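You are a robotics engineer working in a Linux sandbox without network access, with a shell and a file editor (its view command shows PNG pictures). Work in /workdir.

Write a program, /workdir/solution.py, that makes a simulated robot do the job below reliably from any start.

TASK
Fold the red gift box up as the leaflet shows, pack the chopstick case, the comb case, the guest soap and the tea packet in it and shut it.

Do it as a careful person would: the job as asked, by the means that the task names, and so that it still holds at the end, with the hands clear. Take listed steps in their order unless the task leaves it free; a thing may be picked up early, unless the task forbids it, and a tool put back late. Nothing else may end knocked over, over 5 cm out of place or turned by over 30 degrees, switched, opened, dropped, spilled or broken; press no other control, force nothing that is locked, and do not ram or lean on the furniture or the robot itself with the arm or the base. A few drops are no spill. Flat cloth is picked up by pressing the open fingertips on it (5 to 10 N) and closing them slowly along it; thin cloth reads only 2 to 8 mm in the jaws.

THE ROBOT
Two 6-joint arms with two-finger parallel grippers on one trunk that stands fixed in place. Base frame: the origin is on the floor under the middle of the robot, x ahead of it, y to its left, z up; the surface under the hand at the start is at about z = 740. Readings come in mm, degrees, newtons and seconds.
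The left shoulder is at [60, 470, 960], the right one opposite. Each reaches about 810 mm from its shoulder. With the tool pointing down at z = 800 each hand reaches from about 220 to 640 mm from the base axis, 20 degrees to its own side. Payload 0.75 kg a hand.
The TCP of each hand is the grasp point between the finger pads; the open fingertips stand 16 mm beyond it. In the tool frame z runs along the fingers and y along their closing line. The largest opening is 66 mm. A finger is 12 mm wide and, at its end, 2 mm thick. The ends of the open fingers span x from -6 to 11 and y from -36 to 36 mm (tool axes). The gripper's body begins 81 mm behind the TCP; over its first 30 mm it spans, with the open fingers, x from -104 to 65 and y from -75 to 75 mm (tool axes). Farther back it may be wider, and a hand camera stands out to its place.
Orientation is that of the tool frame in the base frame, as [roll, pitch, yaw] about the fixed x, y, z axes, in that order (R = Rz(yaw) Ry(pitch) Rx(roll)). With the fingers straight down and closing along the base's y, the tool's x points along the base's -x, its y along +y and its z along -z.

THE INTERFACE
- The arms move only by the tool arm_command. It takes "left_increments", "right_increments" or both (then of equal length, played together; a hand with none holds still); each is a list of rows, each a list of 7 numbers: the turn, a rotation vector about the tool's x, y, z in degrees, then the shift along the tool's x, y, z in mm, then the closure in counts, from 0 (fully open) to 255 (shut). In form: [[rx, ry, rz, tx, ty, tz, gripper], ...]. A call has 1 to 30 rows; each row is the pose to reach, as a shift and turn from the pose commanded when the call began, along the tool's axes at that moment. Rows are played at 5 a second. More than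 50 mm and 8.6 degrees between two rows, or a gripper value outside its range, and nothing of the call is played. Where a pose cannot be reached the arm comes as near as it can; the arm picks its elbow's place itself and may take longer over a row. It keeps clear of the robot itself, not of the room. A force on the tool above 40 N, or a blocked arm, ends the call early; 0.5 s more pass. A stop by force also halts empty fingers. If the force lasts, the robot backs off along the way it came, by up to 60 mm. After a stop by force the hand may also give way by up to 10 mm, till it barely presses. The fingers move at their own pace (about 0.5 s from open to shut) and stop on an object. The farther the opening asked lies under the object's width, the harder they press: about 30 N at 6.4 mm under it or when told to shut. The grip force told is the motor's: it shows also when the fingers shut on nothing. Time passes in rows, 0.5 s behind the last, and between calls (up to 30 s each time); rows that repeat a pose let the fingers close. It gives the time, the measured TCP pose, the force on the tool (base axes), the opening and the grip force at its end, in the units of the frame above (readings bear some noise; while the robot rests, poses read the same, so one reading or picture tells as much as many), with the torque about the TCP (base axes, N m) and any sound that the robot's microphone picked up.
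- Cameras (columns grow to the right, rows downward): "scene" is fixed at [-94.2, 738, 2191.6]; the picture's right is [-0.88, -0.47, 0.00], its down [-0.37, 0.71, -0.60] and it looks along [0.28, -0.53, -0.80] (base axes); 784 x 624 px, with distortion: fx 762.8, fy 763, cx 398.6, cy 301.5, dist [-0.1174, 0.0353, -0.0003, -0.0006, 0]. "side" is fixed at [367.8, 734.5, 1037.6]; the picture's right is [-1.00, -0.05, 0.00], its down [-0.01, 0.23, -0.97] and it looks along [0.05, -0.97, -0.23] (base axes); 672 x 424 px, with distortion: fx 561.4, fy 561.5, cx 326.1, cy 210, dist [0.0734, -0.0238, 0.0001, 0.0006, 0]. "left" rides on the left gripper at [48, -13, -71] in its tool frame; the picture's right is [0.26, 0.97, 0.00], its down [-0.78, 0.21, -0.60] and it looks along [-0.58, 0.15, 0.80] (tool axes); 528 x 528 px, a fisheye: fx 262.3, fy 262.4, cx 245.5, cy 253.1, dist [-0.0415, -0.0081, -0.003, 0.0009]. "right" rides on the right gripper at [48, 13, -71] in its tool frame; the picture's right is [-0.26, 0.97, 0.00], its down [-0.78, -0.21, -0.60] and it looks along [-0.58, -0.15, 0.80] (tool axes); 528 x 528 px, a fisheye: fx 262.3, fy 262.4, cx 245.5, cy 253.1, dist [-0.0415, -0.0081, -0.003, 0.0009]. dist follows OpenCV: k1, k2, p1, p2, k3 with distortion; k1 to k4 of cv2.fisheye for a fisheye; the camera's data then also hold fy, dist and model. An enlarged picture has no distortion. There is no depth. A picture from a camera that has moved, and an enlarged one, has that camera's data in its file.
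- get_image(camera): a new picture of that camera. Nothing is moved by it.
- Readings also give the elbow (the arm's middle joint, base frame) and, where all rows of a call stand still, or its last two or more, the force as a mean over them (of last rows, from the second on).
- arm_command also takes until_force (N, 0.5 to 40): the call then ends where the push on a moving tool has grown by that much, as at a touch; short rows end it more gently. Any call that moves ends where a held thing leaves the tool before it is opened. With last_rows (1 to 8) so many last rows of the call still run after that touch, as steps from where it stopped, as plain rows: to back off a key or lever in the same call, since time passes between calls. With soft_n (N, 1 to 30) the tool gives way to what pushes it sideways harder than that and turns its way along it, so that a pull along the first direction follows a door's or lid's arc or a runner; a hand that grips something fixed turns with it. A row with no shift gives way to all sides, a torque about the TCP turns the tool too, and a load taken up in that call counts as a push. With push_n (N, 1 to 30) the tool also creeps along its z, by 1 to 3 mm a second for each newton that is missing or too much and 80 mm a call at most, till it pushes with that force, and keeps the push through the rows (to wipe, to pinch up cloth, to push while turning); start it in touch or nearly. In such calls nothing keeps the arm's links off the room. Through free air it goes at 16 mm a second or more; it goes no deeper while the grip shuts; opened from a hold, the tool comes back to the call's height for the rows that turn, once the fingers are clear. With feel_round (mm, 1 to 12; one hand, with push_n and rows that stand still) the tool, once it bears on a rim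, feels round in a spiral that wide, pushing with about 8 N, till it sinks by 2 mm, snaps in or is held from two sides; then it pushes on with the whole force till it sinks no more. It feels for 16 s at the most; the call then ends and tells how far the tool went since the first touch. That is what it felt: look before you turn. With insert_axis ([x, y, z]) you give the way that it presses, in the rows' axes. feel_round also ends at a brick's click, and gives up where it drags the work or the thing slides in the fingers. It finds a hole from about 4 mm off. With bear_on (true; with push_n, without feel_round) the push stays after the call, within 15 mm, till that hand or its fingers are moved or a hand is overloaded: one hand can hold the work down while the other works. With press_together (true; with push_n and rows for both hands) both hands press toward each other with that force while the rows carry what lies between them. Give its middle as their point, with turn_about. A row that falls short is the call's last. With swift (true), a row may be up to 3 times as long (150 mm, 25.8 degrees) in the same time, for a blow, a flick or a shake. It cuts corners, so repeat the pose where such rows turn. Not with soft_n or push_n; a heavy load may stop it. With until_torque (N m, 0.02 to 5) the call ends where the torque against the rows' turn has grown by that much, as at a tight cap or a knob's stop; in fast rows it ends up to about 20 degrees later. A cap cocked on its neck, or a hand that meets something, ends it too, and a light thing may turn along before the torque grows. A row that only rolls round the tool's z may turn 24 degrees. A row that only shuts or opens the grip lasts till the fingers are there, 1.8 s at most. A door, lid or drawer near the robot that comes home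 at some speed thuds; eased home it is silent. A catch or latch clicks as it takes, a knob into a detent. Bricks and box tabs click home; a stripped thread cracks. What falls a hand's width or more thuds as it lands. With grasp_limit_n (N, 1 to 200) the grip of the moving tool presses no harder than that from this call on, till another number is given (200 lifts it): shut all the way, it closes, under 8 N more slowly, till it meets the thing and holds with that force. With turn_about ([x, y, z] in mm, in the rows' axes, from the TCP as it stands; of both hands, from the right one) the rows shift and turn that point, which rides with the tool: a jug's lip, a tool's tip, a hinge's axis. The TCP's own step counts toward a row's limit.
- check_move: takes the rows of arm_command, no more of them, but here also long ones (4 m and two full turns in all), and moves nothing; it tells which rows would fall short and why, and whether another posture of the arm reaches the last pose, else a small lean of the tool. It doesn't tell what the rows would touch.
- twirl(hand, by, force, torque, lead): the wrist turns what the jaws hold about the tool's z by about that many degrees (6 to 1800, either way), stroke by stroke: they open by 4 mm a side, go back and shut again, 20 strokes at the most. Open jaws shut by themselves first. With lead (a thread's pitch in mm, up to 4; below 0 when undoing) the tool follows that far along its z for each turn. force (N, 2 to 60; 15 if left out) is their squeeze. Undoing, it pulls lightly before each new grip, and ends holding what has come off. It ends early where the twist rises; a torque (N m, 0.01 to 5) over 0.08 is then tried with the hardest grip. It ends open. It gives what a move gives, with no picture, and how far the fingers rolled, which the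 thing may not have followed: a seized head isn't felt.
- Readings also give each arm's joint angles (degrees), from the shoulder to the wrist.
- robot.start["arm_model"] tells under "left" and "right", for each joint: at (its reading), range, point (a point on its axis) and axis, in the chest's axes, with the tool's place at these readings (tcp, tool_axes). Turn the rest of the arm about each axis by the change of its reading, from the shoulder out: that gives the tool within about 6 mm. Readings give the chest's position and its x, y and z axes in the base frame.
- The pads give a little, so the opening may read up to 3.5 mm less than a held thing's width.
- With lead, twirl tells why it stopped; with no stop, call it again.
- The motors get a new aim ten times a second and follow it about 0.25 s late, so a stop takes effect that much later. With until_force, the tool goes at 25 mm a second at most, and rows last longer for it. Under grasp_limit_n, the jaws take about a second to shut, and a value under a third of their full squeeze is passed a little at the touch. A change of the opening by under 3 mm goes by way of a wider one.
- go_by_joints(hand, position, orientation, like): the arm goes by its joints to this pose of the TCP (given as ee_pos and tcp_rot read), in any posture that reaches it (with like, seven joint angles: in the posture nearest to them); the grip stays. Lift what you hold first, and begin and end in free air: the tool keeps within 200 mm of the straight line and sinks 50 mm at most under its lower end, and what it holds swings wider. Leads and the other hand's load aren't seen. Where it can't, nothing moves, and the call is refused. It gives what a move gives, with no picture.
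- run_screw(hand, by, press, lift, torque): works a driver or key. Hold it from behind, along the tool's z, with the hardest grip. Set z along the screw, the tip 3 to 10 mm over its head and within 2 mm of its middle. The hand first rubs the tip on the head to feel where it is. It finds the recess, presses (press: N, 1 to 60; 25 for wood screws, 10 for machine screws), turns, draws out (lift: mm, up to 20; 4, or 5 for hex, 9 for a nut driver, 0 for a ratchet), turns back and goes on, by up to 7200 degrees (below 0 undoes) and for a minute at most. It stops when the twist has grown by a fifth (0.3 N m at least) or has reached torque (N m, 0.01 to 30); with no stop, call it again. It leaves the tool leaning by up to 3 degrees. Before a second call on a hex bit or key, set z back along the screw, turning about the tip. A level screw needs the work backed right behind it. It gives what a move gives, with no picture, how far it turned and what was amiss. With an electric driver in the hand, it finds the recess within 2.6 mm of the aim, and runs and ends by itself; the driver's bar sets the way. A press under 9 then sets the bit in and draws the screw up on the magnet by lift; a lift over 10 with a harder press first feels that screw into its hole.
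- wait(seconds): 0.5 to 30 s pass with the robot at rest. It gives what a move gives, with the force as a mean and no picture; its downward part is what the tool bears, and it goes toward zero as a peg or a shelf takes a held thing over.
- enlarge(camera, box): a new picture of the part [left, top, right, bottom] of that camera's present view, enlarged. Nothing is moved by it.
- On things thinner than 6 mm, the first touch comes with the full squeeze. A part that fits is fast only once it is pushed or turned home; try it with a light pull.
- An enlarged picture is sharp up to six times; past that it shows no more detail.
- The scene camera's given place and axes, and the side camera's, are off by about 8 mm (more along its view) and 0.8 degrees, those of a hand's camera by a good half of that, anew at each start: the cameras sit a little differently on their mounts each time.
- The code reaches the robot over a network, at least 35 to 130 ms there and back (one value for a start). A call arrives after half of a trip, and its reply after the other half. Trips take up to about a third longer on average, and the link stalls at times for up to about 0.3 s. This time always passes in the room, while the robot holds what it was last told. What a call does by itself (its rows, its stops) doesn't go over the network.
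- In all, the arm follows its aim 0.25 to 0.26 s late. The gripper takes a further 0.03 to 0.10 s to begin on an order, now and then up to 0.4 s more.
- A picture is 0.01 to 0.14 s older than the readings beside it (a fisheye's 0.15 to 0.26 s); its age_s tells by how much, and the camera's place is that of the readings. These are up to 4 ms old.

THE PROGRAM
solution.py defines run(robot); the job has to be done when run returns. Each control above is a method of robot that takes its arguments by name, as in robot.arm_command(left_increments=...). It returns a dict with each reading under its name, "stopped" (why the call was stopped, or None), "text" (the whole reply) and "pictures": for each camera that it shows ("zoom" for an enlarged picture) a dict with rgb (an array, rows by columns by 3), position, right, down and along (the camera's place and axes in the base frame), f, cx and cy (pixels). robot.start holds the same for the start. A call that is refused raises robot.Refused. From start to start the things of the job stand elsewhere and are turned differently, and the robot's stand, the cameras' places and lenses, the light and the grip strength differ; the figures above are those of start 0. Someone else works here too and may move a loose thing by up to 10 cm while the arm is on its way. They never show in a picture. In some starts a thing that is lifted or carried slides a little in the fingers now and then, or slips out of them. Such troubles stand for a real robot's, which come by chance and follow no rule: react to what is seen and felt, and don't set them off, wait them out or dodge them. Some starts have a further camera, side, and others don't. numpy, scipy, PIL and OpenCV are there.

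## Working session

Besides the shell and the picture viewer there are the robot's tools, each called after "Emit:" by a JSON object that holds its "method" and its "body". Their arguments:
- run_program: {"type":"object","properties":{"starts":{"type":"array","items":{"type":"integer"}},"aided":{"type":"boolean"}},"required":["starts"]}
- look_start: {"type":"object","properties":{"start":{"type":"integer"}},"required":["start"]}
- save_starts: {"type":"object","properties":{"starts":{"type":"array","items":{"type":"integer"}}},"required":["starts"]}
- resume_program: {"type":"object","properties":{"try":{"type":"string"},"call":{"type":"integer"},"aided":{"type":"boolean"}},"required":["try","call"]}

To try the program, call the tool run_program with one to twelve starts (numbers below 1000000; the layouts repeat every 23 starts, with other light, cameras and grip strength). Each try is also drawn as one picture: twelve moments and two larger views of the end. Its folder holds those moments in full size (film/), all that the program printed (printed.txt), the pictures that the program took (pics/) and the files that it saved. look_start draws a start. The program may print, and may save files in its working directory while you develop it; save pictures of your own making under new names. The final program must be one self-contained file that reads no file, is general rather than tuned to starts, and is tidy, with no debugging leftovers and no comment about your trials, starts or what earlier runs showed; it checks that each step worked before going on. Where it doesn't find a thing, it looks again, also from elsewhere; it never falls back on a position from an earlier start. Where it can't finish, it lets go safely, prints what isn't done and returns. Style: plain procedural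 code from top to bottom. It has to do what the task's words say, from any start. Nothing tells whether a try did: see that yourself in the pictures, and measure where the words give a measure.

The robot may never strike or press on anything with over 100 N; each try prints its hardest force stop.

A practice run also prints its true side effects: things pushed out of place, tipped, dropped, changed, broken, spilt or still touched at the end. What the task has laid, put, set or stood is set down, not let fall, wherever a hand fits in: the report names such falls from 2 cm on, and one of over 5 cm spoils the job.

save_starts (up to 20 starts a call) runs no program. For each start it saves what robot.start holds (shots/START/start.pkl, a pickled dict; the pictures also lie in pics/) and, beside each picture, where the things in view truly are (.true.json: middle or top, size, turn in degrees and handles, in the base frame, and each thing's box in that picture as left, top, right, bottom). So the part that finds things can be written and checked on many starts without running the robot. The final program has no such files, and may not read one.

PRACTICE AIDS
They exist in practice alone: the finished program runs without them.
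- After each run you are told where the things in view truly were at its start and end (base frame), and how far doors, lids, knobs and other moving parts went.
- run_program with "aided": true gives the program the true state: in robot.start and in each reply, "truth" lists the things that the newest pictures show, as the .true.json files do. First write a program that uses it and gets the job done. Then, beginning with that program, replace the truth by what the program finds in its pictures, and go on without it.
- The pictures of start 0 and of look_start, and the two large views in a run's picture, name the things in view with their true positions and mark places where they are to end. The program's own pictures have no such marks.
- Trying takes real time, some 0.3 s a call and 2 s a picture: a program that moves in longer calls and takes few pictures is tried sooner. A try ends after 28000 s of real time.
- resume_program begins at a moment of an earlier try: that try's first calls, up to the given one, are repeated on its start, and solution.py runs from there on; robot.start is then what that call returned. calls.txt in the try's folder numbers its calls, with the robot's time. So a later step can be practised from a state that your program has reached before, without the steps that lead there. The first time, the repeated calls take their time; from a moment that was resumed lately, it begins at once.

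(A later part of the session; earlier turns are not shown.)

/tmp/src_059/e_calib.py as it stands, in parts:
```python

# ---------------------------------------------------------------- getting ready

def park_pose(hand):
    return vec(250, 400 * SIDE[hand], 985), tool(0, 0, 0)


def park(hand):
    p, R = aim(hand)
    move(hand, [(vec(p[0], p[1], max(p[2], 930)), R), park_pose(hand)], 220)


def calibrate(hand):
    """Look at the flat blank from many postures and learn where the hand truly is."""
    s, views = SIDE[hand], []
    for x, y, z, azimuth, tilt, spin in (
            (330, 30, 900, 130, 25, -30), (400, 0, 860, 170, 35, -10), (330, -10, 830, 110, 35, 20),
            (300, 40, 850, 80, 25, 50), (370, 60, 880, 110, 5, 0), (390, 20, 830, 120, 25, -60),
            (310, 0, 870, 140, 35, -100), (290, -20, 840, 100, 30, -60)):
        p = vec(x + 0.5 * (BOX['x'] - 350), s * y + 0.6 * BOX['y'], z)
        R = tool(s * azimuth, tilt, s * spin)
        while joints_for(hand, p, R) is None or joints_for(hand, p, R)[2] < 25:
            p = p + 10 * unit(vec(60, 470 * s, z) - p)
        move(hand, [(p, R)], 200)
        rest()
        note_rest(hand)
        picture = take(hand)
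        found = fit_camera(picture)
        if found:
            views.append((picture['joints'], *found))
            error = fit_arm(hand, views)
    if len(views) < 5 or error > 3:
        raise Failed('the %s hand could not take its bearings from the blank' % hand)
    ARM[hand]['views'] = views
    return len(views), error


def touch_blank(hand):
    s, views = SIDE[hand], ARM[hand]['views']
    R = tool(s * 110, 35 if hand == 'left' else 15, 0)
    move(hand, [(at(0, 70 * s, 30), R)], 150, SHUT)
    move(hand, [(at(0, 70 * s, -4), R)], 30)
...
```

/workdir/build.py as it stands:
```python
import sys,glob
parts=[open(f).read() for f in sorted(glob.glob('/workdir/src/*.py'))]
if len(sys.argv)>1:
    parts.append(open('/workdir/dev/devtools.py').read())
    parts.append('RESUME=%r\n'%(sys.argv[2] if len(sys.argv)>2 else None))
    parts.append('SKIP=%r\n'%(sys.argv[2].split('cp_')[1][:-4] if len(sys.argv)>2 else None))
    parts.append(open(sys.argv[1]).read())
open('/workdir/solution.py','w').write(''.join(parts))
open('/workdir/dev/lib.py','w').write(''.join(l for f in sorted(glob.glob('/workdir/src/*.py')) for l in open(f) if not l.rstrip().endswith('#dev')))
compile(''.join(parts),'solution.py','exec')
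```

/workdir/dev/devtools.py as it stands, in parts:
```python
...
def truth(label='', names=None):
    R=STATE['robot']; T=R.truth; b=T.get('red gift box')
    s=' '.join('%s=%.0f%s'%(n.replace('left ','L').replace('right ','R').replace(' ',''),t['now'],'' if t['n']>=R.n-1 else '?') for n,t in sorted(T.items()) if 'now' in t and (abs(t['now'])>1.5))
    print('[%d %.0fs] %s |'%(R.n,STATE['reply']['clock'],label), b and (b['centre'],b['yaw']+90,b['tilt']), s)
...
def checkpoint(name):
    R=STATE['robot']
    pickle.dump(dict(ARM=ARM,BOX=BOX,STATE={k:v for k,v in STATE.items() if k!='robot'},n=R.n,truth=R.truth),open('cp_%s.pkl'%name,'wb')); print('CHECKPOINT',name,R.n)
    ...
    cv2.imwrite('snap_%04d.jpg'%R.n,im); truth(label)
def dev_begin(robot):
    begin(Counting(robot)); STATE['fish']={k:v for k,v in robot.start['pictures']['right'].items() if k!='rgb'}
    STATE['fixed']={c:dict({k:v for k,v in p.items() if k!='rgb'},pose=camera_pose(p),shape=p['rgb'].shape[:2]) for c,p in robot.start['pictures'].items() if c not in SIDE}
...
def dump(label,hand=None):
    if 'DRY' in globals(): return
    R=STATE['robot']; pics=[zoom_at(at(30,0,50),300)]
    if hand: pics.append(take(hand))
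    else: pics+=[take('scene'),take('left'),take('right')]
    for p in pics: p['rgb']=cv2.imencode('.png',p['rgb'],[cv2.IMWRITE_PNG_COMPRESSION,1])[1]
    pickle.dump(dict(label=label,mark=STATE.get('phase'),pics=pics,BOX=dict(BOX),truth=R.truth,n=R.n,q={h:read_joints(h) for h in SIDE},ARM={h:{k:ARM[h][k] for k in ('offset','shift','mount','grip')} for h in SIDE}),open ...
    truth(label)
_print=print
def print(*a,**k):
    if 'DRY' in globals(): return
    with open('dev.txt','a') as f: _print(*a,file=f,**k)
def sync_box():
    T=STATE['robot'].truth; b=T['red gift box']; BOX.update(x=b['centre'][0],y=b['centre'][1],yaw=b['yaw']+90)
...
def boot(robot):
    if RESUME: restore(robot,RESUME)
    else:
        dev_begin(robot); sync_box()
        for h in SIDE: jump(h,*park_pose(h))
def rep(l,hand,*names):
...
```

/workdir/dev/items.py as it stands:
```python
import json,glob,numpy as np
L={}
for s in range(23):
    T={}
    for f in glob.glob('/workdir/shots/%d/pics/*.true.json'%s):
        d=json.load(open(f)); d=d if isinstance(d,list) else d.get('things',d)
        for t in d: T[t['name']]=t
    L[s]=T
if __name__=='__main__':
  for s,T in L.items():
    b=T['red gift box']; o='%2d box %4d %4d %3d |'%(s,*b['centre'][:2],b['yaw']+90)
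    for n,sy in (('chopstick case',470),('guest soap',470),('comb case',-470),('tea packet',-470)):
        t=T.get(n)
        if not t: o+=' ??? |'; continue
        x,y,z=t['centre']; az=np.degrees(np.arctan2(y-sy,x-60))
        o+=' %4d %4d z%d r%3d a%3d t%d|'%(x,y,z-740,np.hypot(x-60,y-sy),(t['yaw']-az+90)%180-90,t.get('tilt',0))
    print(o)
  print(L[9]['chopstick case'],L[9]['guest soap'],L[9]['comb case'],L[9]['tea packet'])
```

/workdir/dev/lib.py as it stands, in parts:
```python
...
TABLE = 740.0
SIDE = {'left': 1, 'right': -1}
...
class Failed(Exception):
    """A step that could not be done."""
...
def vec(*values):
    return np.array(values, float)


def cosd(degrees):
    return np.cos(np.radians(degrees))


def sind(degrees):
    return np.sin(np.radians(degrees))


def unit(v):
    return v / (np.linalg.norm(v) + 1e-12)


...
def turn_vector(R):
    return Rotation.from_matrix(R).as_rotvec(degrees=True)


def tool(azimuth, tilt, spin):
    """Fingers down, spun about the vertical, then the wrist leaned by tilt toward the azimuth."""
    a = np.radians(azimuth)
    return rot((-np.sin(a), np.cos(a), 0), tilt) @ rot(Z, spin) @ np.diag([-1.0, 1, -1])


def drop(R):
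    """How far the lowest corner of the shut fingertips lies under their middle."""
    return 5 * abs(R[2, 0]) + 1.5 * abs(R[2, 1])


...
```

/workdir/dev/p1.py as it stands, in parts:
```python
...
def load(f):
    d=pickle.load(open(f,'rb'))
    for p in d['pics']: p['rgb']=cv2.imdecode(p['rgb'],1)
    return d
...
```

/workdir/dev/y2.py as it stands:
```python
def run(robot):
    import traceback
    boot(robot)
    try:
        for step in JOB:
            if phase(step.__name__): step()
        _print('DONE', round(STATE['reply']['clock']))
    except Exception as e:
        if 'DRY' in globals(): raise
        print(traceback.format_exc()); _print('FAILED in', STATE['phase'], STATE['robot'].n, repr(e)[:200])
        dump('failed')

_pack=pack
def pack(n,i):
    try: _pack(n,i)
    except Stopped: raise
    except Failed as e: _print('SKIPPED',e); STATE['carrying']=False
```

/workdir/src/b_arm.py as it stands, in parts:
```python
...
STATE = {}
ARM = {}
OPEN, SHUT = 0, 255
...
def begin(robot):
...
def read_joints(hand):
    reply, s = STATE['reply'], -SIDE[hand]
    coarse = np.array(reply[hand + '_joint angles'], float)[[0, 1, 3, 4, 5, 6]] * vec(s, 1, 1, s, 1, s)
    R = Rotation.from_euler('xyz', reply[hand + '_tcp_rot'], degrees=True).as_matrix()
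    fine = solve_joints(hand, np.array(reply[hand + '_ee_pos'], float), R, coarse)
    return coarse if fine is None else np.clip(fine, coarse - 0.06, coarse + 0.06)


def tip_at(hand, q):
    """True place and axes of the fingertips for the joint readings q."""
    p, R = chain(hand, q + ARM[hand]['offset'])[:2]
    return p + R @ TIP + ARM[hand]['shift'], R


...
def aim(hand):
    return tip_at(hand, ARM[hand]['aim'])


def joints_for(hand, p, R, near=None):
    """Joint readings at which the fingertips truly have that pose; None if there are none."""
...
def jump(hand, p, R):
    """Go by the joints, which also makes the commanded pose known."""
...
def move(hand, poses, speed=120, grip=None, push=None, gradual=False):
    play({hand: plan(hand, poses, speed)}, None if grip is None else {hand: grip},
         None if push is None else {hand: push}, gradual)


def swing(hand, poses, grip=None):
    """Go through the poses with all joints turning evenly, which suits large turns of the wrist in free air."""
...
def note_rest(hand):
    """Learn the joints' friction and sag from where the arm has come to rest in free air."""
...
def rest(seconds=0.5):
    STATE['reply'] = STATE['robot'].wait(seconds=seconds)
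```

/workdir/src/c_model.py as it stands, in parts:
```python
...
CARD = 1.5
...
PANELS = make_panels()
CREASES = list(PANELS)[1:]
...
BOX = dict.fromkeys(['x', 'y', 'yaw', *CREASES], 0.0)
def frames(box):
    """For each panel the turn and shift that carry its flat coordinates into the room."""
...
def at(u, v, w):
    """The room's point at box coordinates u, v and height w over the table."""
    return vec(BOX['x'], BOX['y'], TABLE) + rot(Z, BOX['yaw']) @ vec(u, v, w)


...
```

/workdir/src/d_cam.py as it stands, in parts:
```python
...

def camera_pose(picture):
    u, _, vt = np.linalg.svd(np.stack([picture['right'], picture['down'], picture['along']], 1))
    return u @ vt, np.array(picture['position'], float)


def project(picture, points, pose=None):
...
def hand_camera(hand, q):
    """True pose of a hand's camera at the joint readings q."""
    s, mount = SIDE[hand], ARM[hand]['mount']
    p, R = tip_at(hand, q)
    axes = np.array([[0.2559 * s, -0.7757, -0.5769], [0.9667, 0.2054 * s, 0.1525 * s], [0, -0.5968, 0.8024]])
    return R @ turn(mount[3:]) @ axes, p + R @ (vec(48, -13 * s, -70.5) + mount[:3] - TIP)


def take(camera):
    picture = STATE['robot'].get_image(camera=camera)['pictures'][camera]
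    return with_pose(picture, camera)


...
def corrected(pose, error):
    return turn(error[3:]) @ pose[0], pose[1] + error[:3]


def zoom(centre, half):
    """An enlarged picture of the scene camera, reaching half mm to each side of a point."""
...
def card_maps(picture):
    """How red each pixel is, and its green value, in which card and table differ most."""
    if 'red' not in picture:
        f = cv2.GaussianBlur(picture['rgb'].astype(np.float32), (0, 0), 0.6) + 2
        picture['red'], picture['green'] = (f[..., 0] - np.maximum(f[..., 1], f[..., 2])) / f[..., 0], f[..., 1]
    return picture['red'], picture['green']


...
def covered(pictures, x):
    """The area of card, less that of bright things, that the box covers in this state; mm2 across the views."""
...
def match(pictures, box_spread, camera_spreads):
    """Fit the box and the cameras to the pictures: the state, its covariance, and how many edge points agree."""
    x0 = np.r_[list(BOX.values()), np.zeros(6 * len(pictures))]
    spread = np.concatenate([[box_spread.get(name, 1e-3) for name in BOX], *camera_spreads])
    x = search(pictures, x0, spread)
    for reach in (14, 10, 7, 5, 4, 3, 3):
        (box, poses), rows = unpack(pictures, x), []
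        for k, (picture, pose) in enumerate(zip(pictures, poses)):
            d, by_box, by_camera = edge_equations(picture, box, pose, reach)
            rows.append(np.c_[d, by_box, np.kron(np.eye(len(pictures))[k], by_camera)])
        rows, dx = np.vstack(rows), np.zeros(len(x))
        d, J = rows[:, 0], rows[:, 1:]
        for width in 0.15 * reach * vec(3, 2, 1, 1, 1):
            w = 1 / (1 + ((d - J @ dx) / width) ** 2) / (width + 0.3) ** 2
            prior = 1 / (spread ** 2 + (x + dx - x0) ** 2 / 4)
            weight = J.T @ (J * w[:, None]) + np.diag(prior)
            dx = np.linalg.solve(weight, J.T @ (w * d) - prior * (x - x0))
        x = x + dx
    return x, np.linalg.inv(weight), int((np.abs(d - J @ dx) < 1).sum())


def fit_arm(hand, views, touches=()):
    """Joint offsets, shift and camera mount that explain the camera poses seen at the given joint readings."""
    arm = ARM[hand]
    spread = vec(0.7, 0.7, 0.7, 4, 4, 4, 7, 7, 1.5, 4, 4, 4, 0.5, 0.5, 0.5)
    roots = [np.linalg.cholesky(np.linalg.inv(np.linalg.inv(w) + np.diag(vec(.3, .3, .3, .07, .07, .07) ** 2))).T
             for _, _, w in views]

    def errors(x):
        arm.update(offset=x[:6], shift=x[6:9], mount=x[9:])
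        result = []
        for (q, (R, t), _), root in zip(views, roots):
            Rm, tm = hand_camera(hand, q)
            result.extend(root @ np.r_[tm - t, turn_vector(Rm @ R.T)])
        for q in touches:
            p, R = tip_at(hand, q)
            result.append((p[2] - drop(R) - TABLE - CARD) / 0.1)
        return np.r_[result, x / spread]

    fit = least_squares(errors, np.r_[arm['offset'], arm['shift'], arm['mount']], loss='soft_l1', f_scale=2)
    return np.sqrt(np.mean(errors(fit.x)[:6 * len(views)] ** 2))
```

View /workdir/pics/v.png

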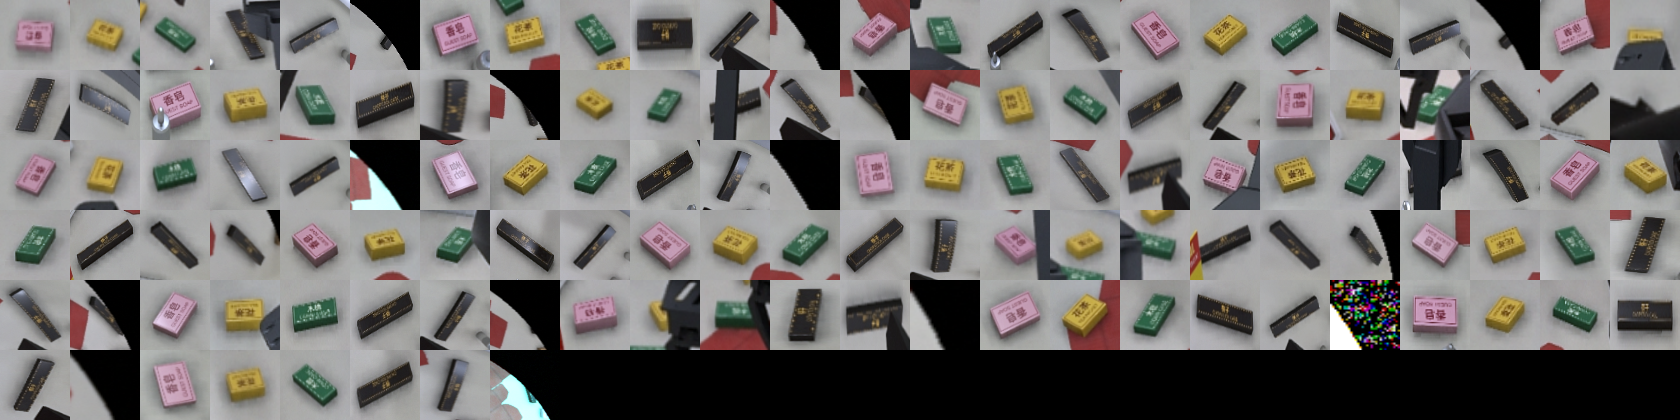

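```bash
cd /workdir; for r in 35 33 45; do grep -E "^(guest|tea|comb|chop)|took|down|STOPPED|SKIPPED" runs/059_start$r/dev.txt | cut -c1-200; echo; done; python3 dev/items.py | head -23
```

```text
guest soap left 0.0 [-36.6  59.   50.8  -1.6  70.6 123.4] [-60.7  56.9  54.6   2.4  75.9 121.9]
  [364] took [171.4 176.    2.3] F [-8.2  6.5  1.4]  [343.0, -47.0, 741.0] 1.0 0 gap 39.3
  [370] down [-10.6  51.5   8.9] F [-1.4  2.2  4.9]  [331.0, -45.0, 742.0] 8.0 1 gap 39.3
tea packet right 0.0 [ 14.1  24.3 122.2  -6.   35.8 -48.9] [  58.1   43.9   81.9  -11.6   62.9 -125. ]
  [385] took [  23.2 -368.6    3.3] F [-1.5 -0.7  4.2]  [338.0, -41.0, 741.0] 5.0 0 gap 40.8
  [391] down [-10.6 -51.9   8.6] F [1.7 2.7 2.5]  [338.0, -41.0, 741.0] 5.0 0 gap 40.8
comb case right 0.0 [   3.9   39.9   90.6   -6.    51.9 -100.1] [  59.6   47.    75.9   -6.    59.4 -126.4]
  [406] took [ 149.7 -435.6    4.5] F [0.7 0.  5.2]  [338.0, -41.0, 741.0] 5.0 0 gap 34.9
  [412] down [-9.9 -1.6  4.5] F [-0.2 -0.3  2.6]  [338.0, -41.0, 741.0] 5.0 0 gap 34.9
chopstick case left 0.0 [-38.3  24.4 121.   -1.6  35.   91.6] [ -62.1   57.9   49.    -1.6   73.4 -153.2]
  [427] took [ 19.3 296.9   3.2] F [ 3.  -3.5  5.4]  [338.0, -41.0, 741.0] 5.0 0 gap 25.0
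  [434] down [-11.1   1.7  23.8] F [-0.8  2.6  3. ]  [338.0, -41.0, 741.0] 5.0 0 gap 25.0

tea packet right 0.0 [ 21.4  63.7  41.3   1.8  74.9 -14.3] [  55.2   41.9   85.    -3.5   59.8 -122.6]
  [375] took [ 252.3 -209.8    3. ] F [1.8 0.8 1.6]  [348.0, -47.0, 741.0] 0.0 0 gap 40.6
  [382] down [ -9.4 -51.6   8.9] F [0.  1.4 7.5]  [348.0, -47.0, 741.0] 0.0 0 gap 40.6
comb case right 0.0 [  1.5  22.9 124.2   1.8  32.9 134.8] [  56.6   44.8   79.1    1.8   56.  -124.1]
  [398] took [  43.  -408.9    2.8] F [-0.3  0.5  3.6]  [348.0, -47.0, 741.0] 0.0 0 gap 34.8
  [406] down [-9.1  0.8  7. ] F [-0.4  0.   8.5]  [348.0, -47.0, 741.0] 0.0 0 gap 34.8

guest soap left 28.0 [ -23.3   30.2  109.1  -11.4   30.1 -109.9] [-63.7  60.   49.3  10.3  82.1 111.8]
  [367] took [102.8 314.3   3.1] F [ 1.3 -0.2  4.3]  [346.0, -45.0, 750.0] 0.0 10 gap 40.7
  [375] down [-12.6  50.3   9.4] F [-1.  -1.3  5.1]  [346.0, -45.0, 741.0] 0.0 0 gap 40.7
tea packet right 0.0 [ -6.9  19.  132.6  -2.1  27.2 -10.7] [  56.9   42.    85.2   -7.2   58.4 -121.1]
  [390] took [  12.5 -466.6    2.7] F [ 1.1 -0.5  2.7]  [346.0, -46.0, 741.0] 0.0 0 gap 40.5
  [397] down [-10.  -51.7   8.7] F [0.3 1.5 2.1]  [346.0, -46.0, 741.0] 0.0 0 gap 40.5
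comb case right 0.0 [16.1 55.3 58.9 -2.1 64.6 68.4] [  58.3   45.1   79.1   -2.1   54.6 -122.5]
  [412] took [ 251.2 -276.9    4.6] F [7.5 2.1 3.3]  [346.0, -46.0, 741.0] 0.0 0 gap 34.9
  [419] down [-9.4 -2.6  5. ] F [-1.8 -2.6  3.3]  [346.0, -46.0, 741.0] 0.0 0 gap 34.8
chopstick case left 0.0 [-44.5  31.  107.1  -3.8  41.8 -53.8] [ -60.9   61.6   41.3   -3.8   77.  -154.3]
  [434] took [ -3.9 231.4  -0.3] F [ 0.5 -0.8  4.4]  [346.0, -53.0, 741.0] 1.0 0 gap 25.3
  [440] down [-14.3   0.9  20.8] F [-7.3 13.   4.6]  [346.0, -53.0, 741.0] 1.0 0 gap 25.3

 0 box  388 -198 -19 |  323  181 z8 r390 a  4 t0|  525   72 z9 r612 a 64 t0|  441 -465 z8 r381 a-15 t0|  553 -480 z9 r493 a  4 t0|
 1 box  371 -160  -5 |  406  178 z8 r452 a 20 t0|  341  293 z9 r332 a 27 t0|  572 -459 z8 r512 a-77 t0|  559 -361 z9 r510 a-16 t0|
 2 box  402 -102 -37 |  324  193 z8 r382 a-79 t0|  502  108 z11 r571 a-67 t3|  300 -528 z8 r246 a-50 t0|  413 -440 z9 r354 a-36 t0|
 3 box  354 -122  29 |  342  250 z8 r357 a-13 t0|  521  156 z9 r557 a-52 t0|  422 -419 z8 r365 a  5 t0|  587 -398 z9 r531 a 14 t0|
 4 box  374 -106  27 |  261  217 z8 r323 a-35 t0|  610   84 z10 r671 a 75 t2|  298 -530 z8 r245 a 51 t0|  474 -404 z9 r419 a  3 t0|
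 5 box  363 -113 -10 |  397  193 z8 r436 a 62 t0|  406  285 z9 r392 a 59 t0|  296 -409 z8 r243 a-89 t0|  441 -380 z9 r391 a 10 t0|
 6 box  325  -95   3 |  380  208 z8 r413 a-79 t0|  544  100 z9 r609 a-58 t0|  463 -514 z8 r405 a-63 t0|  552 -351 z9 r506 a-13 t0|
 7 box  345  -85  30 |  396  224 z8 r416 a 29 t0|  518  134 z10 r568 a-11 t2|  282 -401 z8 r232 a-82 t0|  459 -384 z9 r408 a 68 t0|
 8 box  406 -130 -32 |  602   90 z8 r661 a  0 t0|  455  140 z9 r514 a-28 t0|  362 -393 z8 r311 a 62 t0|  682 -351 z9 r633 a  2 t0|
 9 box  362 -110  -2 |  322  215 z8 r365 a  0 t0|  538  106 z9 r600 a-54 t0|  309 -510 z8 r252 a 45 t0|  552 -375 z9 r501 a 87 t0|
10 box  369  -85  22 |  326  253 z8 r343 a 40 t0|  592  150 z9 r620 a-53 t0|  400 -446 z8 r340 a 41 t0|  592 -260 z9 r571 a 13 t0|
11 box  340  -68 -24 |  393  214 z8 r420 a-24 t0|  554  142 z9 r592 a-46 t0|  331 -492 z8 r271 a-73 t0|  572 -325 z9 r532 a-24 t0|
12 box  349 -140  32 |  331  254 z8 r346 a-87 t0|  525  131 z9 r575 a 60 t0|  529 -472 z8 r469 a-76 t0|  389 -413 z9 r333 a 52 t0|
13 box  344  -84  -8 |  555  127 z8 r602 a 88 t0|  390  191 z9 r432 a-69 t0|  496 -406 z8 r440 a 80 t0|  288 -428 z9 r231 a-49 t0|
14 box  356 -157 -30 |  342  232 z8 r369 a 22 t0|  573  113 z9 r624 a  4 t0|  288 -518 z8 r232 a 87 t0|  578 -415 z9 r520 a 29 t0|
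15 box  353  -89 -27 |  365  226 z8 r390 a 57 t0|  584  107 z9 r637 a-24 t0|  396 -340 z8 r360 a 18 t0|  587 -325 z9 r546 a-59 t0|
16 box  351 -118  -8 |  579  137 z8 r616 a 86 t0|  293  176 z9 r375 a 26 t0|  437 -411 z8 r381 a  0 t0|  473 -508 z9 r414 a 67 t0|
17 box  377  -44 -21 |  419  248 z8 r422 a 88 t0|  535  134 z9 r581 a-18 t0|  341 -398 z8 r290 a 80 t0|  544 -312 z9 r509 a-11 t0|
18 box  355  -90 -29 |  388  246 z8 r397 a 34 t0|  577  145 z9 r610 a 75 t0|  558 -391 z8 r504 a-18 t0|  335 -456 z9 r275 a-19 t0|
19 box  340 -159 -22 |  463  164 z8 r506 a-30 t0|  601  106 z9 r652 a 69 t0|  558 -307 z10 r523 a -1 t0|  585 -427 z9 r526 a-58 t0|
20 box  368 -181 -13 |  363  216 z8 r395 a -4 t0|  604   91 z9 r663 a 28 t0|  435 -442 z8 r376 a 36 t0|  589 -301 z11 r555 a  8 t0|
21 box  362 -182  33 |  386  152 z8 r455 a 41 t0|  333  262 z9 r343 a 32 t0|  308 -419 z8 r253 a-43 t0|  590 -396 z9 r535 a 57 t0|
22 box  370  -95  31 |  339  176 z8 r405 a 53 t0|  451  260 z9 r443 a-60 t0|  590 -310 z8 r553 a-69 t0|  350 -512 z9 r293 a 11 t0|
```

```bash
cd /workdir; python3 - <<'E'
import cv2,numpy as np,pickle
ims=[]
for s in (0,3,10):
    st=pickle.load(open(f'shots/{s}/start.pkl','rb')); ims.append(cv2.resize(st['pictures']['scene']['rgb'],(550,438)))
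cv2.imwrite('pics/v.png',(255*(np.hstack(ims)/255.)**0.8).astype(np.uint8)[:,:,::-1])
for s in range(23):
    st=pickle.load(open(f'shots/{s}/start.pkl','rb')); p=st['pictures']['scene']; print(s,np.round(st['left_ee_pos']),np.round(st['right_ee_pos']),np.round(p['position']),p['rgb'].shape[:2],round(p['f']))
E
```

```text
0 [ 350.   34. 1028.] [ 352. -306. 1067.] [ -94.  738. 2192.] (624, 784) 763
1 [350.  30. 998.] [ 398. -353. 1005.] [ 627.  432. 1639.] (624, 784) 603
2 [287.   5. 943.] [ 441. -381. 1035.] [   3.  857. 1586.] (624, 784) 763
3 [346.  65. 984.] [ 335. -248. 1064.] [ 745.  470. 1540.] (624, 784) 676
4 [ 288.   19. 1064.] [ 437. -376. 1007.] [ 274.  414. 1664.] (624, 784) 511
5 [ 351.   30. 1000.] [ 409. -289. 1036.] [ 340.  761. 1358.] (624, 784) 763
6 [350.  34. 970.] [ 346. -232. 1018.] [-574.  806. 1889.] (624, 784) 763
7 [ 287.   25. 1069.] [ 469. -291.  971.] [ 648.  369. 1626.] (624, 784) 572
8 [ 283.   53. 1060.] [ 349. -230. 1014.] [  87.  829. 1576.] (624, 784) 763
9 [ 287.   25. 1044.] [ 381. -355. 1024.] [ 110.  574. 1908.] (624, 784) 712
10 [344.  77. 999.] [ 360. -274. 1029.] [ 634.  527. 1463.] (624, 784) 621
11 [ 280.   70. 1048.] [ 427. -296.  976.] [ 439.  468. 1644.] (624, 784) 609
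12 [348.  51. 965.] [ 451. -340. 1012.] [-189.  467. 1901.] (624, 784) 763
13 [ 288.   13. 1050.] [ 402. -324. 1025.] [ 184.  633. 1356.] (624, 784) 662
14 [ 350.   39. 1023.] [ 396. -404. 1029.] [ 230.  655. 1356.] (624, 784) 600
15 [347.  59. 993.] [ 373. -274.  968.] [ 654.  611. 1372.] (624, 784) 720
16 [347.  62. 991.] [ 395. -414. 1045.] [-246. 1062. 1753.] (624, 784) 763
17 [399. 120. 965.] [ 400. -223. 1007.] [ 615.  533. 1537.] (624, 784) 585
18 [ 351.   30. 1031.] [ 406. -310. 1063.] [ 693.  712. 1778.] (624, 784) 763
19 [347.  55. 977.] [ 426. -421.  980.] [  46.  910. 1516.] (624, 784) 763
20 [ 287.   23. 1074.] [ 424. -308.  985.] [ 754.  400. 1518.] (624, 784) 647
21 [ 287.   19. 1046.] [ 414. -375.  986.] [ 448.  871. 1730.] (624, 784) 763
22 [351.  26. 984.] [ 404. -269. 1042.] [ 533.  513. 1610.] (624, 784) 640
```

View /workdir/pics/v.png

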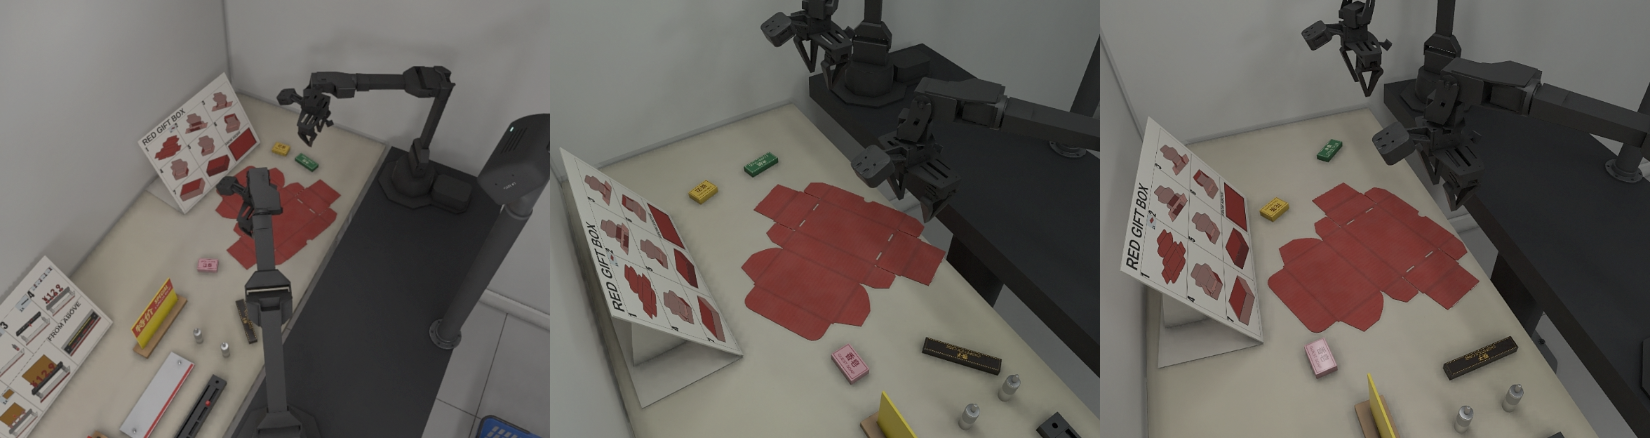

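```bash
cd /workdir; python3 - <<'E'
s=open('src/d_cam.py').read()
s=s.replace('''the state, its covariance, and how many edge points agree."""''','''the state, its covariance, and which edge points agree."""''')
s=s.replace("np.linalg.inv(weight), int((np.abs(d - J @ dx) < 1).sum())","np.linalg.inv(weight), np.abs(d - J @ dx) < 1")
a=s.index('def fit_arm')
s=s[:a]+'''def top_view(picture, values, height):
    """A picture's values as they fall on the level plane at that height over the table; 0 outside the picture."""
    pixels = project(picture, GRID + height * Z).astype(np.float32)
    return cv2.remap(values.astype(np.float32), pixels[..., 0], pixels[..., 1], cv2.INTER_LINEAR)
'''
s=s.replace('''cameras

def camera_pose''','''cameras

CELL = 3
GRID = np.stack(np.meshgrid(np.arange(200.0, 780, CELL), np.arange(-680.0, 460, CELL), TABLE, indexing='ij'), -1)[:, :, 0]


def camera_pose''')
open('src/d_cam.py','w').write(s)
open('src/e_calib.py','w').write('''

# ---------------------------------------------------------------- getting ready

PARK = {'left': vec(290, 600, 1000), 'right': vec(250, -400, 985)}


def park(hand):
    p, R = aim(hand)
    move(hand, [(vec(p[0], p[1], max(p[2], 930)), R)], 200)
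    swing(hand, [(PARK[hand], tool(0, 0, 0))], OPEN)


def vantage_pose(hand):
    """Where the hand's camera sees the whole box between the open fingers."""
    s = SIDE[hand]
    return vec(BOX['x'] + 10, BOX['y'] + 260 * s, TABLE + 235), tool(90 * s, 42, 0)


def find_blank():
    """Find the flat blank with the scene camera; gives the picture that shows it."""
    picture = take('scene')
    labels = cv2.connectedComponents(np.uint8(top_view(picture, card_maps(picture)[0], 0) > 0.38))[1]
    patch = GRID[labels == 1 + np.argmax(np.bincount(labels.ravel(), minlength=2)[1:])]
    if len(patch) * CELL ** 2 < 40000:
        raise Failed('the flat box is not to be seen')
    states = [np.r_[patch.mean(0)[:2] - 52 * vec(cosd(yaw), sind(yaw)), yaw, np.zeros(len(CREASES) + 6)]
              for yaw in range(-180, 180, 10)]
    BOX.update(zip(BOX, max(states, key=lambda x: covered([picture], x))))
    picture = zoom(at(70, 0, 0), 270)
    x, _, agreed = match([picture], dict(x=15, y=15, yaw=5), [FIXED])
    if agreed.sum() < 100:
        raise Failed('the flat box is not to be seen')
    BOX.update(zip(BOX, x))
    return picture


def fit_arms(hands, seen):
    """Joint offsets, shifts, camera mounts and the blank's place that explain what the hands saw and felt of it."""
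    spread = np.r_[20, 20, 1, np.tile(vec(0.7, 0.7, 0.7, 4, 4, 4, 7, 7, 1.5, 4, 4, 4, 0.5, 0.5, 0.5), len(hands))]

    def errors(x):
        BOX.update(zip(BOX, seen + x[:3]))
        (B, b), result = frames(BOX)['base'], []
        for hand, values in zip(hands, x[3:].reshape(-1, 15)):
            ARM[hand].update(offset=values[:6], shift=values[6:9], mount=values[9:])
            for q, R, t, root in ARM[hand]['views']:
                Rm, tm = hand_camera(hand, q)
                result.extend(root @ np.r_[tm - B @ t - b, turn_vector(Rm @ R.T @ B.T)])
            for q in ARM[hand]['touches']:
                p, R = tip_at(hand, q)
                result.append((p[2] - drop(R) - TABLE - CARD) / 0.1)
        return np.r_[result, x / spread]

    start = np.concatenate([vec(BOX['x'], BOX['y'], BOX['yaw']) - seen,
                            *[ARM[hand][key] for hand in hands for key in ('offset', 'shift', 'mount')]])
    fit = least_squares(errors, start, loss='soft_l1', f_scale=2, x_scale=spread, ftol=1e-4)
    return np.sqrt(np.mean(errors(fit.x) ** 2))


def viewpoints(hand):
    """Postures for the hand like those it will work in: about the blank, then over its own side of the table."""
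    s, poses = SIDE[hand], [vantage_pose(hand)]
    for x, y, z, azimuth, tilt, spin in (
            (330, 30, 900, 130, 25, -30), (400, 0, 860, 170, 35, -10), (330, -10, 830, 110, 35, 20),
            (300, 40, 850, 80, 25, 50), (370, 60, 880, 110, 5, 0), (390, 20, 830, 120, 25, -60),
            (310, 0, 870, 140, 35, -100), (290, -20, 840, 100, 30, -60)):
        p, R = vec(x + 0.5 * (BOX['x'] - 350), s * y + 0.6 * BOX['y'], z), tool(s * azimuth, tilt, s * spin)
        while joints_for(hand, p, R) is None or joints_for(hand, p, R)[2] < 25:
            p = p + 10 * unit(vec(60, 470 * s, z) - p)
        poses.append((p, R))
    return poses + [(vec(x, 300 * s - 100, 970), tool(0, 0, 0)) for x in (510, 330)]


def calibrate(hand, seen):
    """Look at the flat blank from many postures and learn where the hand truly is; gives the pictures."""
    arm, pictures = ARM[hand], []
    arm.update(views=[], touches=[])
    for pose in viewpoints(hand):
        (move if pictures else swing)(hand, [pose])
        rest()
        note_rest(hand)
        pictures.append(take(hand))
        slack = vec(10, 10, 10, 4, 4, 4) if arm['views'] else vec(20, 20, 10, 4, 4, 4)
        x, covariance, agreed = match(pictures[-1:], {}, [slack])
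        print('   view', hand, agreed.sum(), len(agreed), x[-6:])  #dev
        if agreed.sum() > 60 and agreed.mean() > 0.75:
            (R, t), (B, b) = corrected(pictures[-1]['pose'], x[-6:]), frames(BOX)['base']
            root = np.linalg.cholesky(np.linalg.inv(covariance[-6:, -6:] + np.diag(vec(.3, .3, .3, .07, .07, .07) ** 2)))
            arm['views'].append((pictures[-1]['joints'], B.T @ R, B.T @ (t - b), root.T))
            fit_arms([hand], seen)
    park(hand)
    brightness = np.percentile([p['rgb'][..., 0] / np.percentile(p['rgb'][..., 0], 85) for p in pictures], 75, axis=0)
    arm['blind'] = cv2.dilate(np.uint8(brightness < 0.45), np.ones((7, 7))) > 0
    return pictures


def calibrate_all():
    """Bring both hands and the scene camera into one frame by way of the blank; gives the pictures taken."""
    for _ in range(3):
        find_blank()
        seen = vec(BOX['x'], BOX['y'], BOX['yaw'])
        pictures = calibrate('left', seen) + calibrate('right', seen)
        picture = find_blank()
        moved = np.abs(vec(BOX['x'], BOX['y'], BOX['yaw']) - seen) > (1.5, 1.5, 0.5)
        error = fit_arms(list(SIDE), seen)
        print('calibrated', moved, error, seen, vec(BOX['x'], BOX['y'], BOX['yaw']))  #dev
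        if not moved.any() and error < 2.5 and min(len(ARM[hand]['views']) for hand in SIDE) >= 6:
            picture['pose'] = camera_pose(picture)
            STATE['scene error'] = match([picture], {}, [vec(10, 10, 10, 0.8, 0.8, 0.8)])[0][-6:]
            for picture in pictures:
                picture['pose'] = hand_camera(picture['camera'], picture['joints'])
            return pictures, seen
    raise Failed('the hands could not take their bearings from the blank')


def touch_blank(hand):
    """Feel the height of the blank with the fingertips."""
    s = SIDE[hand]
    R = tool(s * 110, 35 if hand == 'left' else 15, 0)
    swing(hand, [(at(0, 70 * s, 130), R)], SHUT)
    move(hand, [(at(0, 70 * s, 30), R)], 150)
    move(hand, [(at(0, 70 * s, -4), R)], 30)
    ARM[hand]['touches'].append(read_joints(hand))
    move(hand, [(at(0, 70 * s, 60), R)])
    park(hand)
''')
s=open('src/d_cam.py').read()
s=s.replace("CELL = 3\n","FIXED = np.full(6, 1e-3)\nCELL = 3\n")
open('src/d_cam.py','w').write(s)
s=open('dev/devtools.py').read()
s=s.replace("for h in SIDE: jump(h,*park_pose(h))","for h in SIDE: jump(h,PARK[h],tool(0,0,0))")
s=s.replace("dev_begin(robot); sync_box()","dev_begin(robot)\n        if 'DRY' in globals(): sync_box()")
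s+='''def save_pics(name,pics,**k):
    out=[]
    for p in pics:
        p={a:b for a,b in p.items() if a not in ('red','green','evidence','colours')}; p['rgb']=cv2.imencode('.png',p['rgb'],[cv2.IMWRITE_PNG_COMPRESSION,1])[1]; out.append(p)
    R=STATE['robot']; pickle.dump(dict(pics=out,BOX=dict(BOX),truth=R.truth,ARM=ARM,n=R.n,err=STATE['scene error'],**k),open(name+'.pkl','wb'))
'''
open('dev/devtools.py','w').write(s)
open('dev/z1.py','w').write('''
def run(robot):
    import traceback,time
    boot(robot)
    try:
        pictures, seen = calibrate_all()
        pictures += [take('scene'), zoom(vec(420,180,740),220), zoom(vec(470,-400,740),220)]
        save_pics('survey',pictures); truth('cal')
        for h in SIDE: touch_blank(h)
        e=fit_arms(list(SIDE),seen); b=STATE['robot'].truth['red gift box']
        _print('err %.2f'%e, vec(BOX['x']-b['centre'][0],BOX['y']-b['centre'][1],BOX['yaw']-b['yaw']-90),[len(ARM[h]['views']) for h in SIDE],'cpu %.0f'%time.process_time())
        for h in SIDE: print(h,ARM[h]['offset'],ARM[h]['shift'],ARM[h]['mount'])
        checkpoint('cal')
    except Exception as e:
        print(traceback.format_exc()); _print('FAILED', repr(e)[:200])
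''')
E
python3 build.py dev/z1.py; cd dev; python3 - <<'E'
from p1 import *
import json
# centroid + offline test of find_blank on saved starts
P=np.array([(u,v) for u in range(-120,280,2) for v in range(-220,220,2) if any(cv2.pointPolygonTest(np.float32(p[3]),(u,v),False)>0 for p in PANELS.values())]); print(P.mean(0),len(P)*4)
for h in SIDE:
  for s in range(23):
    st=pickle.load(open(f'/workdir/shots/{s}/start.pkl','rb'))
    class R: start=st
    begin(R); T={t['name']:t for t in json.load(open(f'/workdir/shots/{s}/pics/000_scene.true.json'))['things']}; b=T['red gift box']
    BOX.update(x=b['centre'][0],y=b['centre'][1],yaw=b['yaw']+90)
    qs=np.array([joints_for(h,*p) for p in viewpoints(h)])
    if s==9: print(qs[[0,-2,-1]], joints_for(h,PARK[h],tool(0,0,0)))
E
```

```text
[58.8  0. ] 115384
[[-29.1   4.9 108.3 -46.5  53.6  -4.9]
 [-30.8  37.   48.7   0.   94.2 -30.8]
 [-44.7   6.2  96.6   0.   77.3 -44.7]] [ 29.1 -16.7 116.    0.   80.6  29.1]
[[ -8.   -2.5 117.5  42.9  76.7 -22.8]
 [  8.8  20.4  76.2   0.   83.4   8.8]
 [ 14.4 -12.6 118.1   0.   74.5  14.4]] [ 19.9 -28.4 128.3   0.   80.1  19.9]
```

```bash
cd /workdir; sed -i 's/- 52 \* vec(cosd/- 59 * vec(cosd/' src/e_calib.py; python3 build.py dev/z1.py
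```

```text
(no output)
```

Emit:
{"method": "run_program", "body": {"starts": [47,51,67,59,62,54,56,50,65,66,48,53], "aided": true}}

```text
start 47: the program ran to its end; ended at 130 s after 91 calls; force stops 0; side effects: none; picture: runs/060_start47/film.png
truly, at the start (base frame, mm): red gift box middle [371.0, -160.0, 741.0], turned -95.0 degrees; chopstick case middle [406.0, 178.0, 748.0], turned -20.0 degrees; red gift box inside top [375.0, -160.0, 742.0], turned -95.0 degrees; comb case middle [572.0, -459.0, 748.0], turned -76.0 degrees; guest soap middle [341.0, 293.0, 749.0], turned 175.0 degrees; tea packet middle [559.0, -361.0, 749.0], turned 176.0 degrees; red gift box right back ear middle [443.0, -290.0, 741.0], turned to 0.0 degrees (shut 90.0, open 0.0); red gift box right lid wing middle [531.0, -288.0, 741.0], turned to 0.0 degrees (shut 90.0, open 0.0); red gift box right outer wall middle [360.0, -289.0, 741.0], turned to 0.0 degrees (shut 90.0, open 0.0); red gift box right wall top middle [358.0, -320.0, 741.0], turned to 0.0 degrees (shut 90.0, open 0.0); red gift box right inner wall middle [355.0, -350.0, 741.0], turned to 0.0 degrees (shut 90.0, open 0.0); red gift box left inner wall middle [388.0, 30.0, 741.0], turned to 0.0 degrees (shut 90.0, open 0.0); red gift box left wall top middle [385.0, 0.0, 741.0], turned to 0.0 degrees (shut 90.0, open 0.0); red gift box back wall middle [456.0, -167.0, 741.0], turned to -0.0 degrees (shut 90.0, open 0.0); red gift box left front ear middle [299.0, -30.0, 741.0], turned to -0.0 degrees (shut 90.0, open 0.0); red gift box left outer wall middle [382.0, -31.0, 741.0], turned to 0.0 degrees (shut 90.0, open 0.0)
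truly, at the end (base frame, mm): red gift box middle [374.0, -160.0, 741.0], turned -95.0 degrees; chopstick case middle [406.0, 178.0, 748.0], turned -20.0 degrees; red gift box inside top [378.0, -160.0, 742.0], turned -95.0 degrees; comb case middle [572.0, -459.0, 748.0], turned -76.0 degrees; guest soap middle [341.0, 293.0, 749.0], turned 175.0 degrees; tea packet middle [559.0, -361.0, 749.0], turned 176.0 degrees; numeral rail middle [300.0, 540.0, 758.0], turned -90.0 degrees; seven numeral middle [335.0, 727.0, 780.0], turned -90.0 degrees; red gift box right inner wall middle [358.0, -350.0, 741.0], turned to -0.0 degrees (shut 90.0, open 0.0); red gift box right front ear middle [281.0, -275.0, 741.0], turned to 0.0 degrees (shut 90.0, open 0.0); red gift box right wall top middle [360.0, -320.0, 741.0], turned to -0.0 degrees (shut 90.0, open 0.0); nine numeral middle [415.0, 727.0, 780.0], turned -90.0 degrees; red gift box right outer wall middle [363.0, -289.0, 741.0], turned to 0.0 degrees (shut 90.0, open 0.0); two numeral middle [335.0, 783.0, 780.0], turned -90.0 degrees; price stand base middle [425.0, 540.0, 751.0], turned -90.0 degrees; yuan sign middle [415.0, 783.0, 780.0], turned -90.0 degrees
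truly, parts that move: red gift box right back ear turns from 90 (shut) to 0 (open) degrees: 0 at the start, 0 to 0 on the way, 0 at the end; red gift box right lid wing turns from 90 (shut) to 0 (open) degrees: 0 at the start, 0 to 0 on the way, 0 at the end; red gift box right outer wall turns from 90 (shut) to 0 (open) degrees: 0 at the start, 0 to 0 on the way, 0 at the end; red gift box right wall top turns from 90 (shut) to 0 (open) degrees: 0 at the start, 0 to 0 on the way, -0 at the end; red gift box right inner wall turns from 90 (shut) to 0 (open) degrees: 0 at the start, 0 to 0 on the way, -0 at the end; red gift box left inner wall turns from 90 (shut) to 0 (open) degrees: 0 at the start, 0 to 0 on the way, -0 at the end; red gift box left wall top turns from 90 (shut) to 0 (open) degrees: 0 at the start, 0 to 0 on the way, -0 at the end; red gift box back wall turns from 90 (shut) to 0 (open) degrees: -0 at the start, -0 to -0 on the way, -0 at the end
err 0.82 [ 1.3 -0.8  0.1] [11, 11] cpu 12

start 51: the program ran to its end; ended at 135 s after 91 calls; force stops 0; side effects: none; picture: runs/060_start51/film.png
truly, at the start (base frame, mm): red gift box middle [363.0, -113.0, 741.0], turned -100.0 degrees; chopstick case middle [397.0, 193.0, 748.0], turned -157.0 degrees; red gift box inside top [367.0, -114.0, 742.0], turned -100.0 degrees; comb case middle [296.0, -409.0, 748.0], turned 105.0 degrees; guest soap middle [406.0, 285.0, 749.0], turned -149.0 degrees; tea packet middle [441.0, -380.0, 749.0], turned 24.0 degrees; red gift box left inner wall middle [395.0, 75.0, 741.0], turned to 0.0 degrees (shut 90.0, open 0.0); red gift box left wall top middle [390.0, 45.0, 741.0], turned to 0.0 degrees (shut 90.0, open 0.0);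 red gift box left front ear middle [302.0, 22.0, 741.0], turned to -0.0 degrees (shut 90.0, open 0.0); red gift box left outer wall middle [385.0, 15.0, 741.0], turned to 0.0 degrees (shut 90.0, open 0.0); red gift box left back ear middle [466.0, -6.0, 741.0], turned to 0.0 degrees (shut 90.0, open 0.0); red gift box front wall middle [280.0, -99.0, 741.0], turned to 0.0 degrees (shut 90.0, open 0.0); red gift box right back ear middle [424.0, -248.0, 741.0], turned to 0.0 degrees (shut 90.0, open 0.0); red gift box right inner wall middle [331.0, -301.0, 741.0], turned to 0.0 degrees (shut 90.0, open 0.0); red gift box right wall top middle [336.0, -271.0, 741.0], turned to 0.0 degrees (shut 90.0, open 0.0); red gift box right outer wall middle [341.0, -241.0, 741.0], turned to 0.0 degrees (shut 90.0, open 0.0)
truly, at the end (base frame, mm): red gift box middle [366.0, -111.0, 741.0], turned -100.0 degrees; chopstick case middle [397.0, 193.0, 748.0], turned -157.0 degrees; red gift box inside top [370.0, -111.0, 742.0], turned -100.0 degrees; comb case middle [296.0, -409.0, 748.0], turned 105.0 degrees; guest soap middle [406.0, 285.0, 749.0], turned -149.0 degrees; tea packet middle [441.0, -380.0, 749.0], turned 24.0 degrees; numeral rail middle [300.0, 540.0, 758.0], turned -90.0 degrees; seven numeral middle [335.0, 727.0, 780.0], turned -90.0 degrees; red gift box right inner wall middle [334.0, -299.0, 741.0], turned to -0.0 degrees (shut 90.0, open 0.0); nine numeral middle [415.0, 727.0, 780.0], turned -90.0 degrees; red gift box right wall top middle [339.0, -269.0, 741.0], turned to -0.0 degrees (shut 90.0, open 0.0); two numeral middle [335.0, 783.0, 780.0], turned -90.0 degrees; price stand base middle [425.0, 540.0, 751.0], turned -90.0 degrees; red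 gift box right front ear middle [264.0, -218.0, 741.0], turned to 0.0 degrees (shut 90.0, open 0.0); red gift box right outer wall middle [344.0, -238.0, 741.0], turned to 0.0 degrees (shut 90.0, open 0.0); yuan sign middle [415.0, 783.0, 780.0], turned -90.0 degrees
truly, parts that move: red gift box left inner wall turns from 90 (shut) to 0 (open) degrees: 0 at the start, 0 to 0 on the way, -0 at the end; red gift box left wall top turns from 90 (shut) to 0 (open) degrees: 0 at the start, 0 to 0 on the way, -0 at the end; red gift box left front ear turns from 90 (shut) to 0 (open) degrees: -0 at the start, -0 to -0 on the way, 0 at the end; red gift box left outer wall turns from 90 (shut) to 0 (open) degrees: 0 at the start, 0 to 0.1 on the way, 0.1 at the end; red gift box left back ear turns from 90 (shut) to 0 (open) degrees: 0 at the start, 0 to 0 on the way, 0 at the end; red gift box front wall turns from 90 (shut) to 0 (open) degrees: 0 at the start, 0 to 0.2 on the way, 0.2 at the end; red gift box right back ear turns from 90 (shut) to 0 (open) degrees: 0 at the start, 0 to 0 on the way, 0 at the end; red gift box right inner wall turns from 90 (shut) to 0 (open) degrees: 0 at the start, 0 to 0 on the way, -0 at the end
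err 0.69 [ 2.  -1.9  0.1] [11, 11] cpu 13

start 67: the program ran to its end; ended at 135 s after 91 calls; force stops 0; side effects: none; picture: runs/060_start67/film.png
truly, at the start (base frame, mm): red gift box middle [362.0, -182.0, 741.0], turned -57.0 degrees; chopstick case middle [386.0, 152.0, 748.0], turned 177.0 degrees; red gift box inside top [366.0, -180.0, 742.0], turned -57.0 degrees; comb case middle [308.0, -419.0, 748.0], turned -32.0 degrees; guest soap middle [333.0, 262.0, 749.0], turned -5.0 degrees; tea packet middle [590.0, -396.0, 749.0], turned 65.0 degrees; red gift box right inner wall middle [467.0, -342.0, 741.0], turned to 0.0 degrees (shut 90.0, open 0.0); red gift box right wall top middle [451.0, -316.0, 741.0], turned to 0.0 degrees (shut 90.0, open 0.0); red gift box right front ear middle [361.0, -331.0, 741.0], turned to -0.0 degrees (shut 90.0, open 0.0); red gift box right outer wall middle [434.0, -291.0, 741.0], turned to 0.0 degrees (shut 90.0, open 0.0); red gift box left back ear middle [364.0, -34.0, 741.0], turned to 0.0 degrees (shut 90.0, open 0.0); red gift box left lid wing middle [441.0, 6.0, 741.0], turned to 0.0 degrees (shut 90.0, open 0.0); red gift box right back ear middle [499.0, -239.0, 741.0], turned to 0.0 degrees (shut 90.0, open 0.0); red gift box left inner wall middle [257.0, -23.0, 741.0], turned to 0.0 degrees (shut 90.0, open 0.0); red gift box left wall top middle [274.0, -49.0, 741.0], turned to 0.0 degrees (shut 90.0, open 0.0); red gift box left outer wall middle [291.0, -74.0, 741.0], turned to 0.0 degrees (shut 90.0, open 0.0)
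truly, at the end (base frame, mm): red gift box middle [368.0, -181.0, 741.0], turned -57.0 degrees; chopstick case middle [386.0, 152.0, 748.0], turned 177.0 degrees; red gift box inside top [371.0, -179.0, 742.0], turned -57.0 degrees; comb case middle [308.0, -419.0, 748.0], turned -32.0 degrees; guest soap middle [333.0, 262.0, 749.0], turned -5.0 degrees; tea packet middle [590.0, -396.0, 749.0], turned 65.0 degrees; numeral rail middle [300.0, 540.0, 758.0], turned -90.0 degrees; seven numeral middle [335.0, 727.0, 780.0], turned -90.0 degrees; red gift box right front ear middle [366.0, -330.0, 741.0], turned to 0.0 degrees (shut 90.0, open 0.0); nine numeral middle [415.0, 727.0, 780.0], turned -90.0 degrees; price stand base middle [425.0, 540.0, 751.0], turned -90.0 degrees; two numeral middle [335.0, 783.0, 780.0], turned -90.0 degrees; red gift box front wall middle [297.0, -228.0, 741.0], turned to 0.2 degrees (shut 90.0, open 0.0); yuan sign middle [415.0, 783.0, 780.0], turned -90.0 degrees; numeral holder middle [415.0, 755.0, 748.0], turned -90.0 degrees; red gift box right outer wall middle [439.0, -289.0, 741.0], turned to 0.1 degrees (shut 90.0, open 0.0)
truly, parts that move: red gift box right inner wall turns from 90 (shut) to 0 (open) degrees: 0 at the start, 0 to 0 on the way, 0 at the end; red gift box right wall top turns from 90 (shut) to 0 (open) degrees: 0 at the start, 0 to 0 on the way, 0 at the end; red gift box right front ear turns from 90 (shut) to 0 (open) degrees: -0 at the start, -0 to -0 on the way, 0 at the end; red gift box right outer wall turns from 90 (shut) to 0 (open) degrees: 0 at the start, 0 to 0.1 on the way, 0.1 at the end; red gift box left back ear turns from 90 (shut) to 0 (open) degrees: 0 at the start, 0 to 0 on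 the way, 0 at the end; red gift box left lid wing turns from 90 (shut) to 0 (open) degrees: 0 at the start, 0 to 0 on the way, 0 at the end; red gift box right back ear turns from 90 (shut) to 0 (open) degrees: 0 at the start, 0 to 0.1 on the way, 0.1 at the end; red gift box left inner wall turns from 90 (shut) to 0 (open) degrees: 0 at the start, 0 to 0 on the way, -0 at the end
err 1.36 [-0.2  2.2  0.6] [11, 11] cpu 13

start 59: the program ran to its end; ended at 130 s after 91 calls; force stops 0; side effects: none; picture: runs/060_start59/film.png
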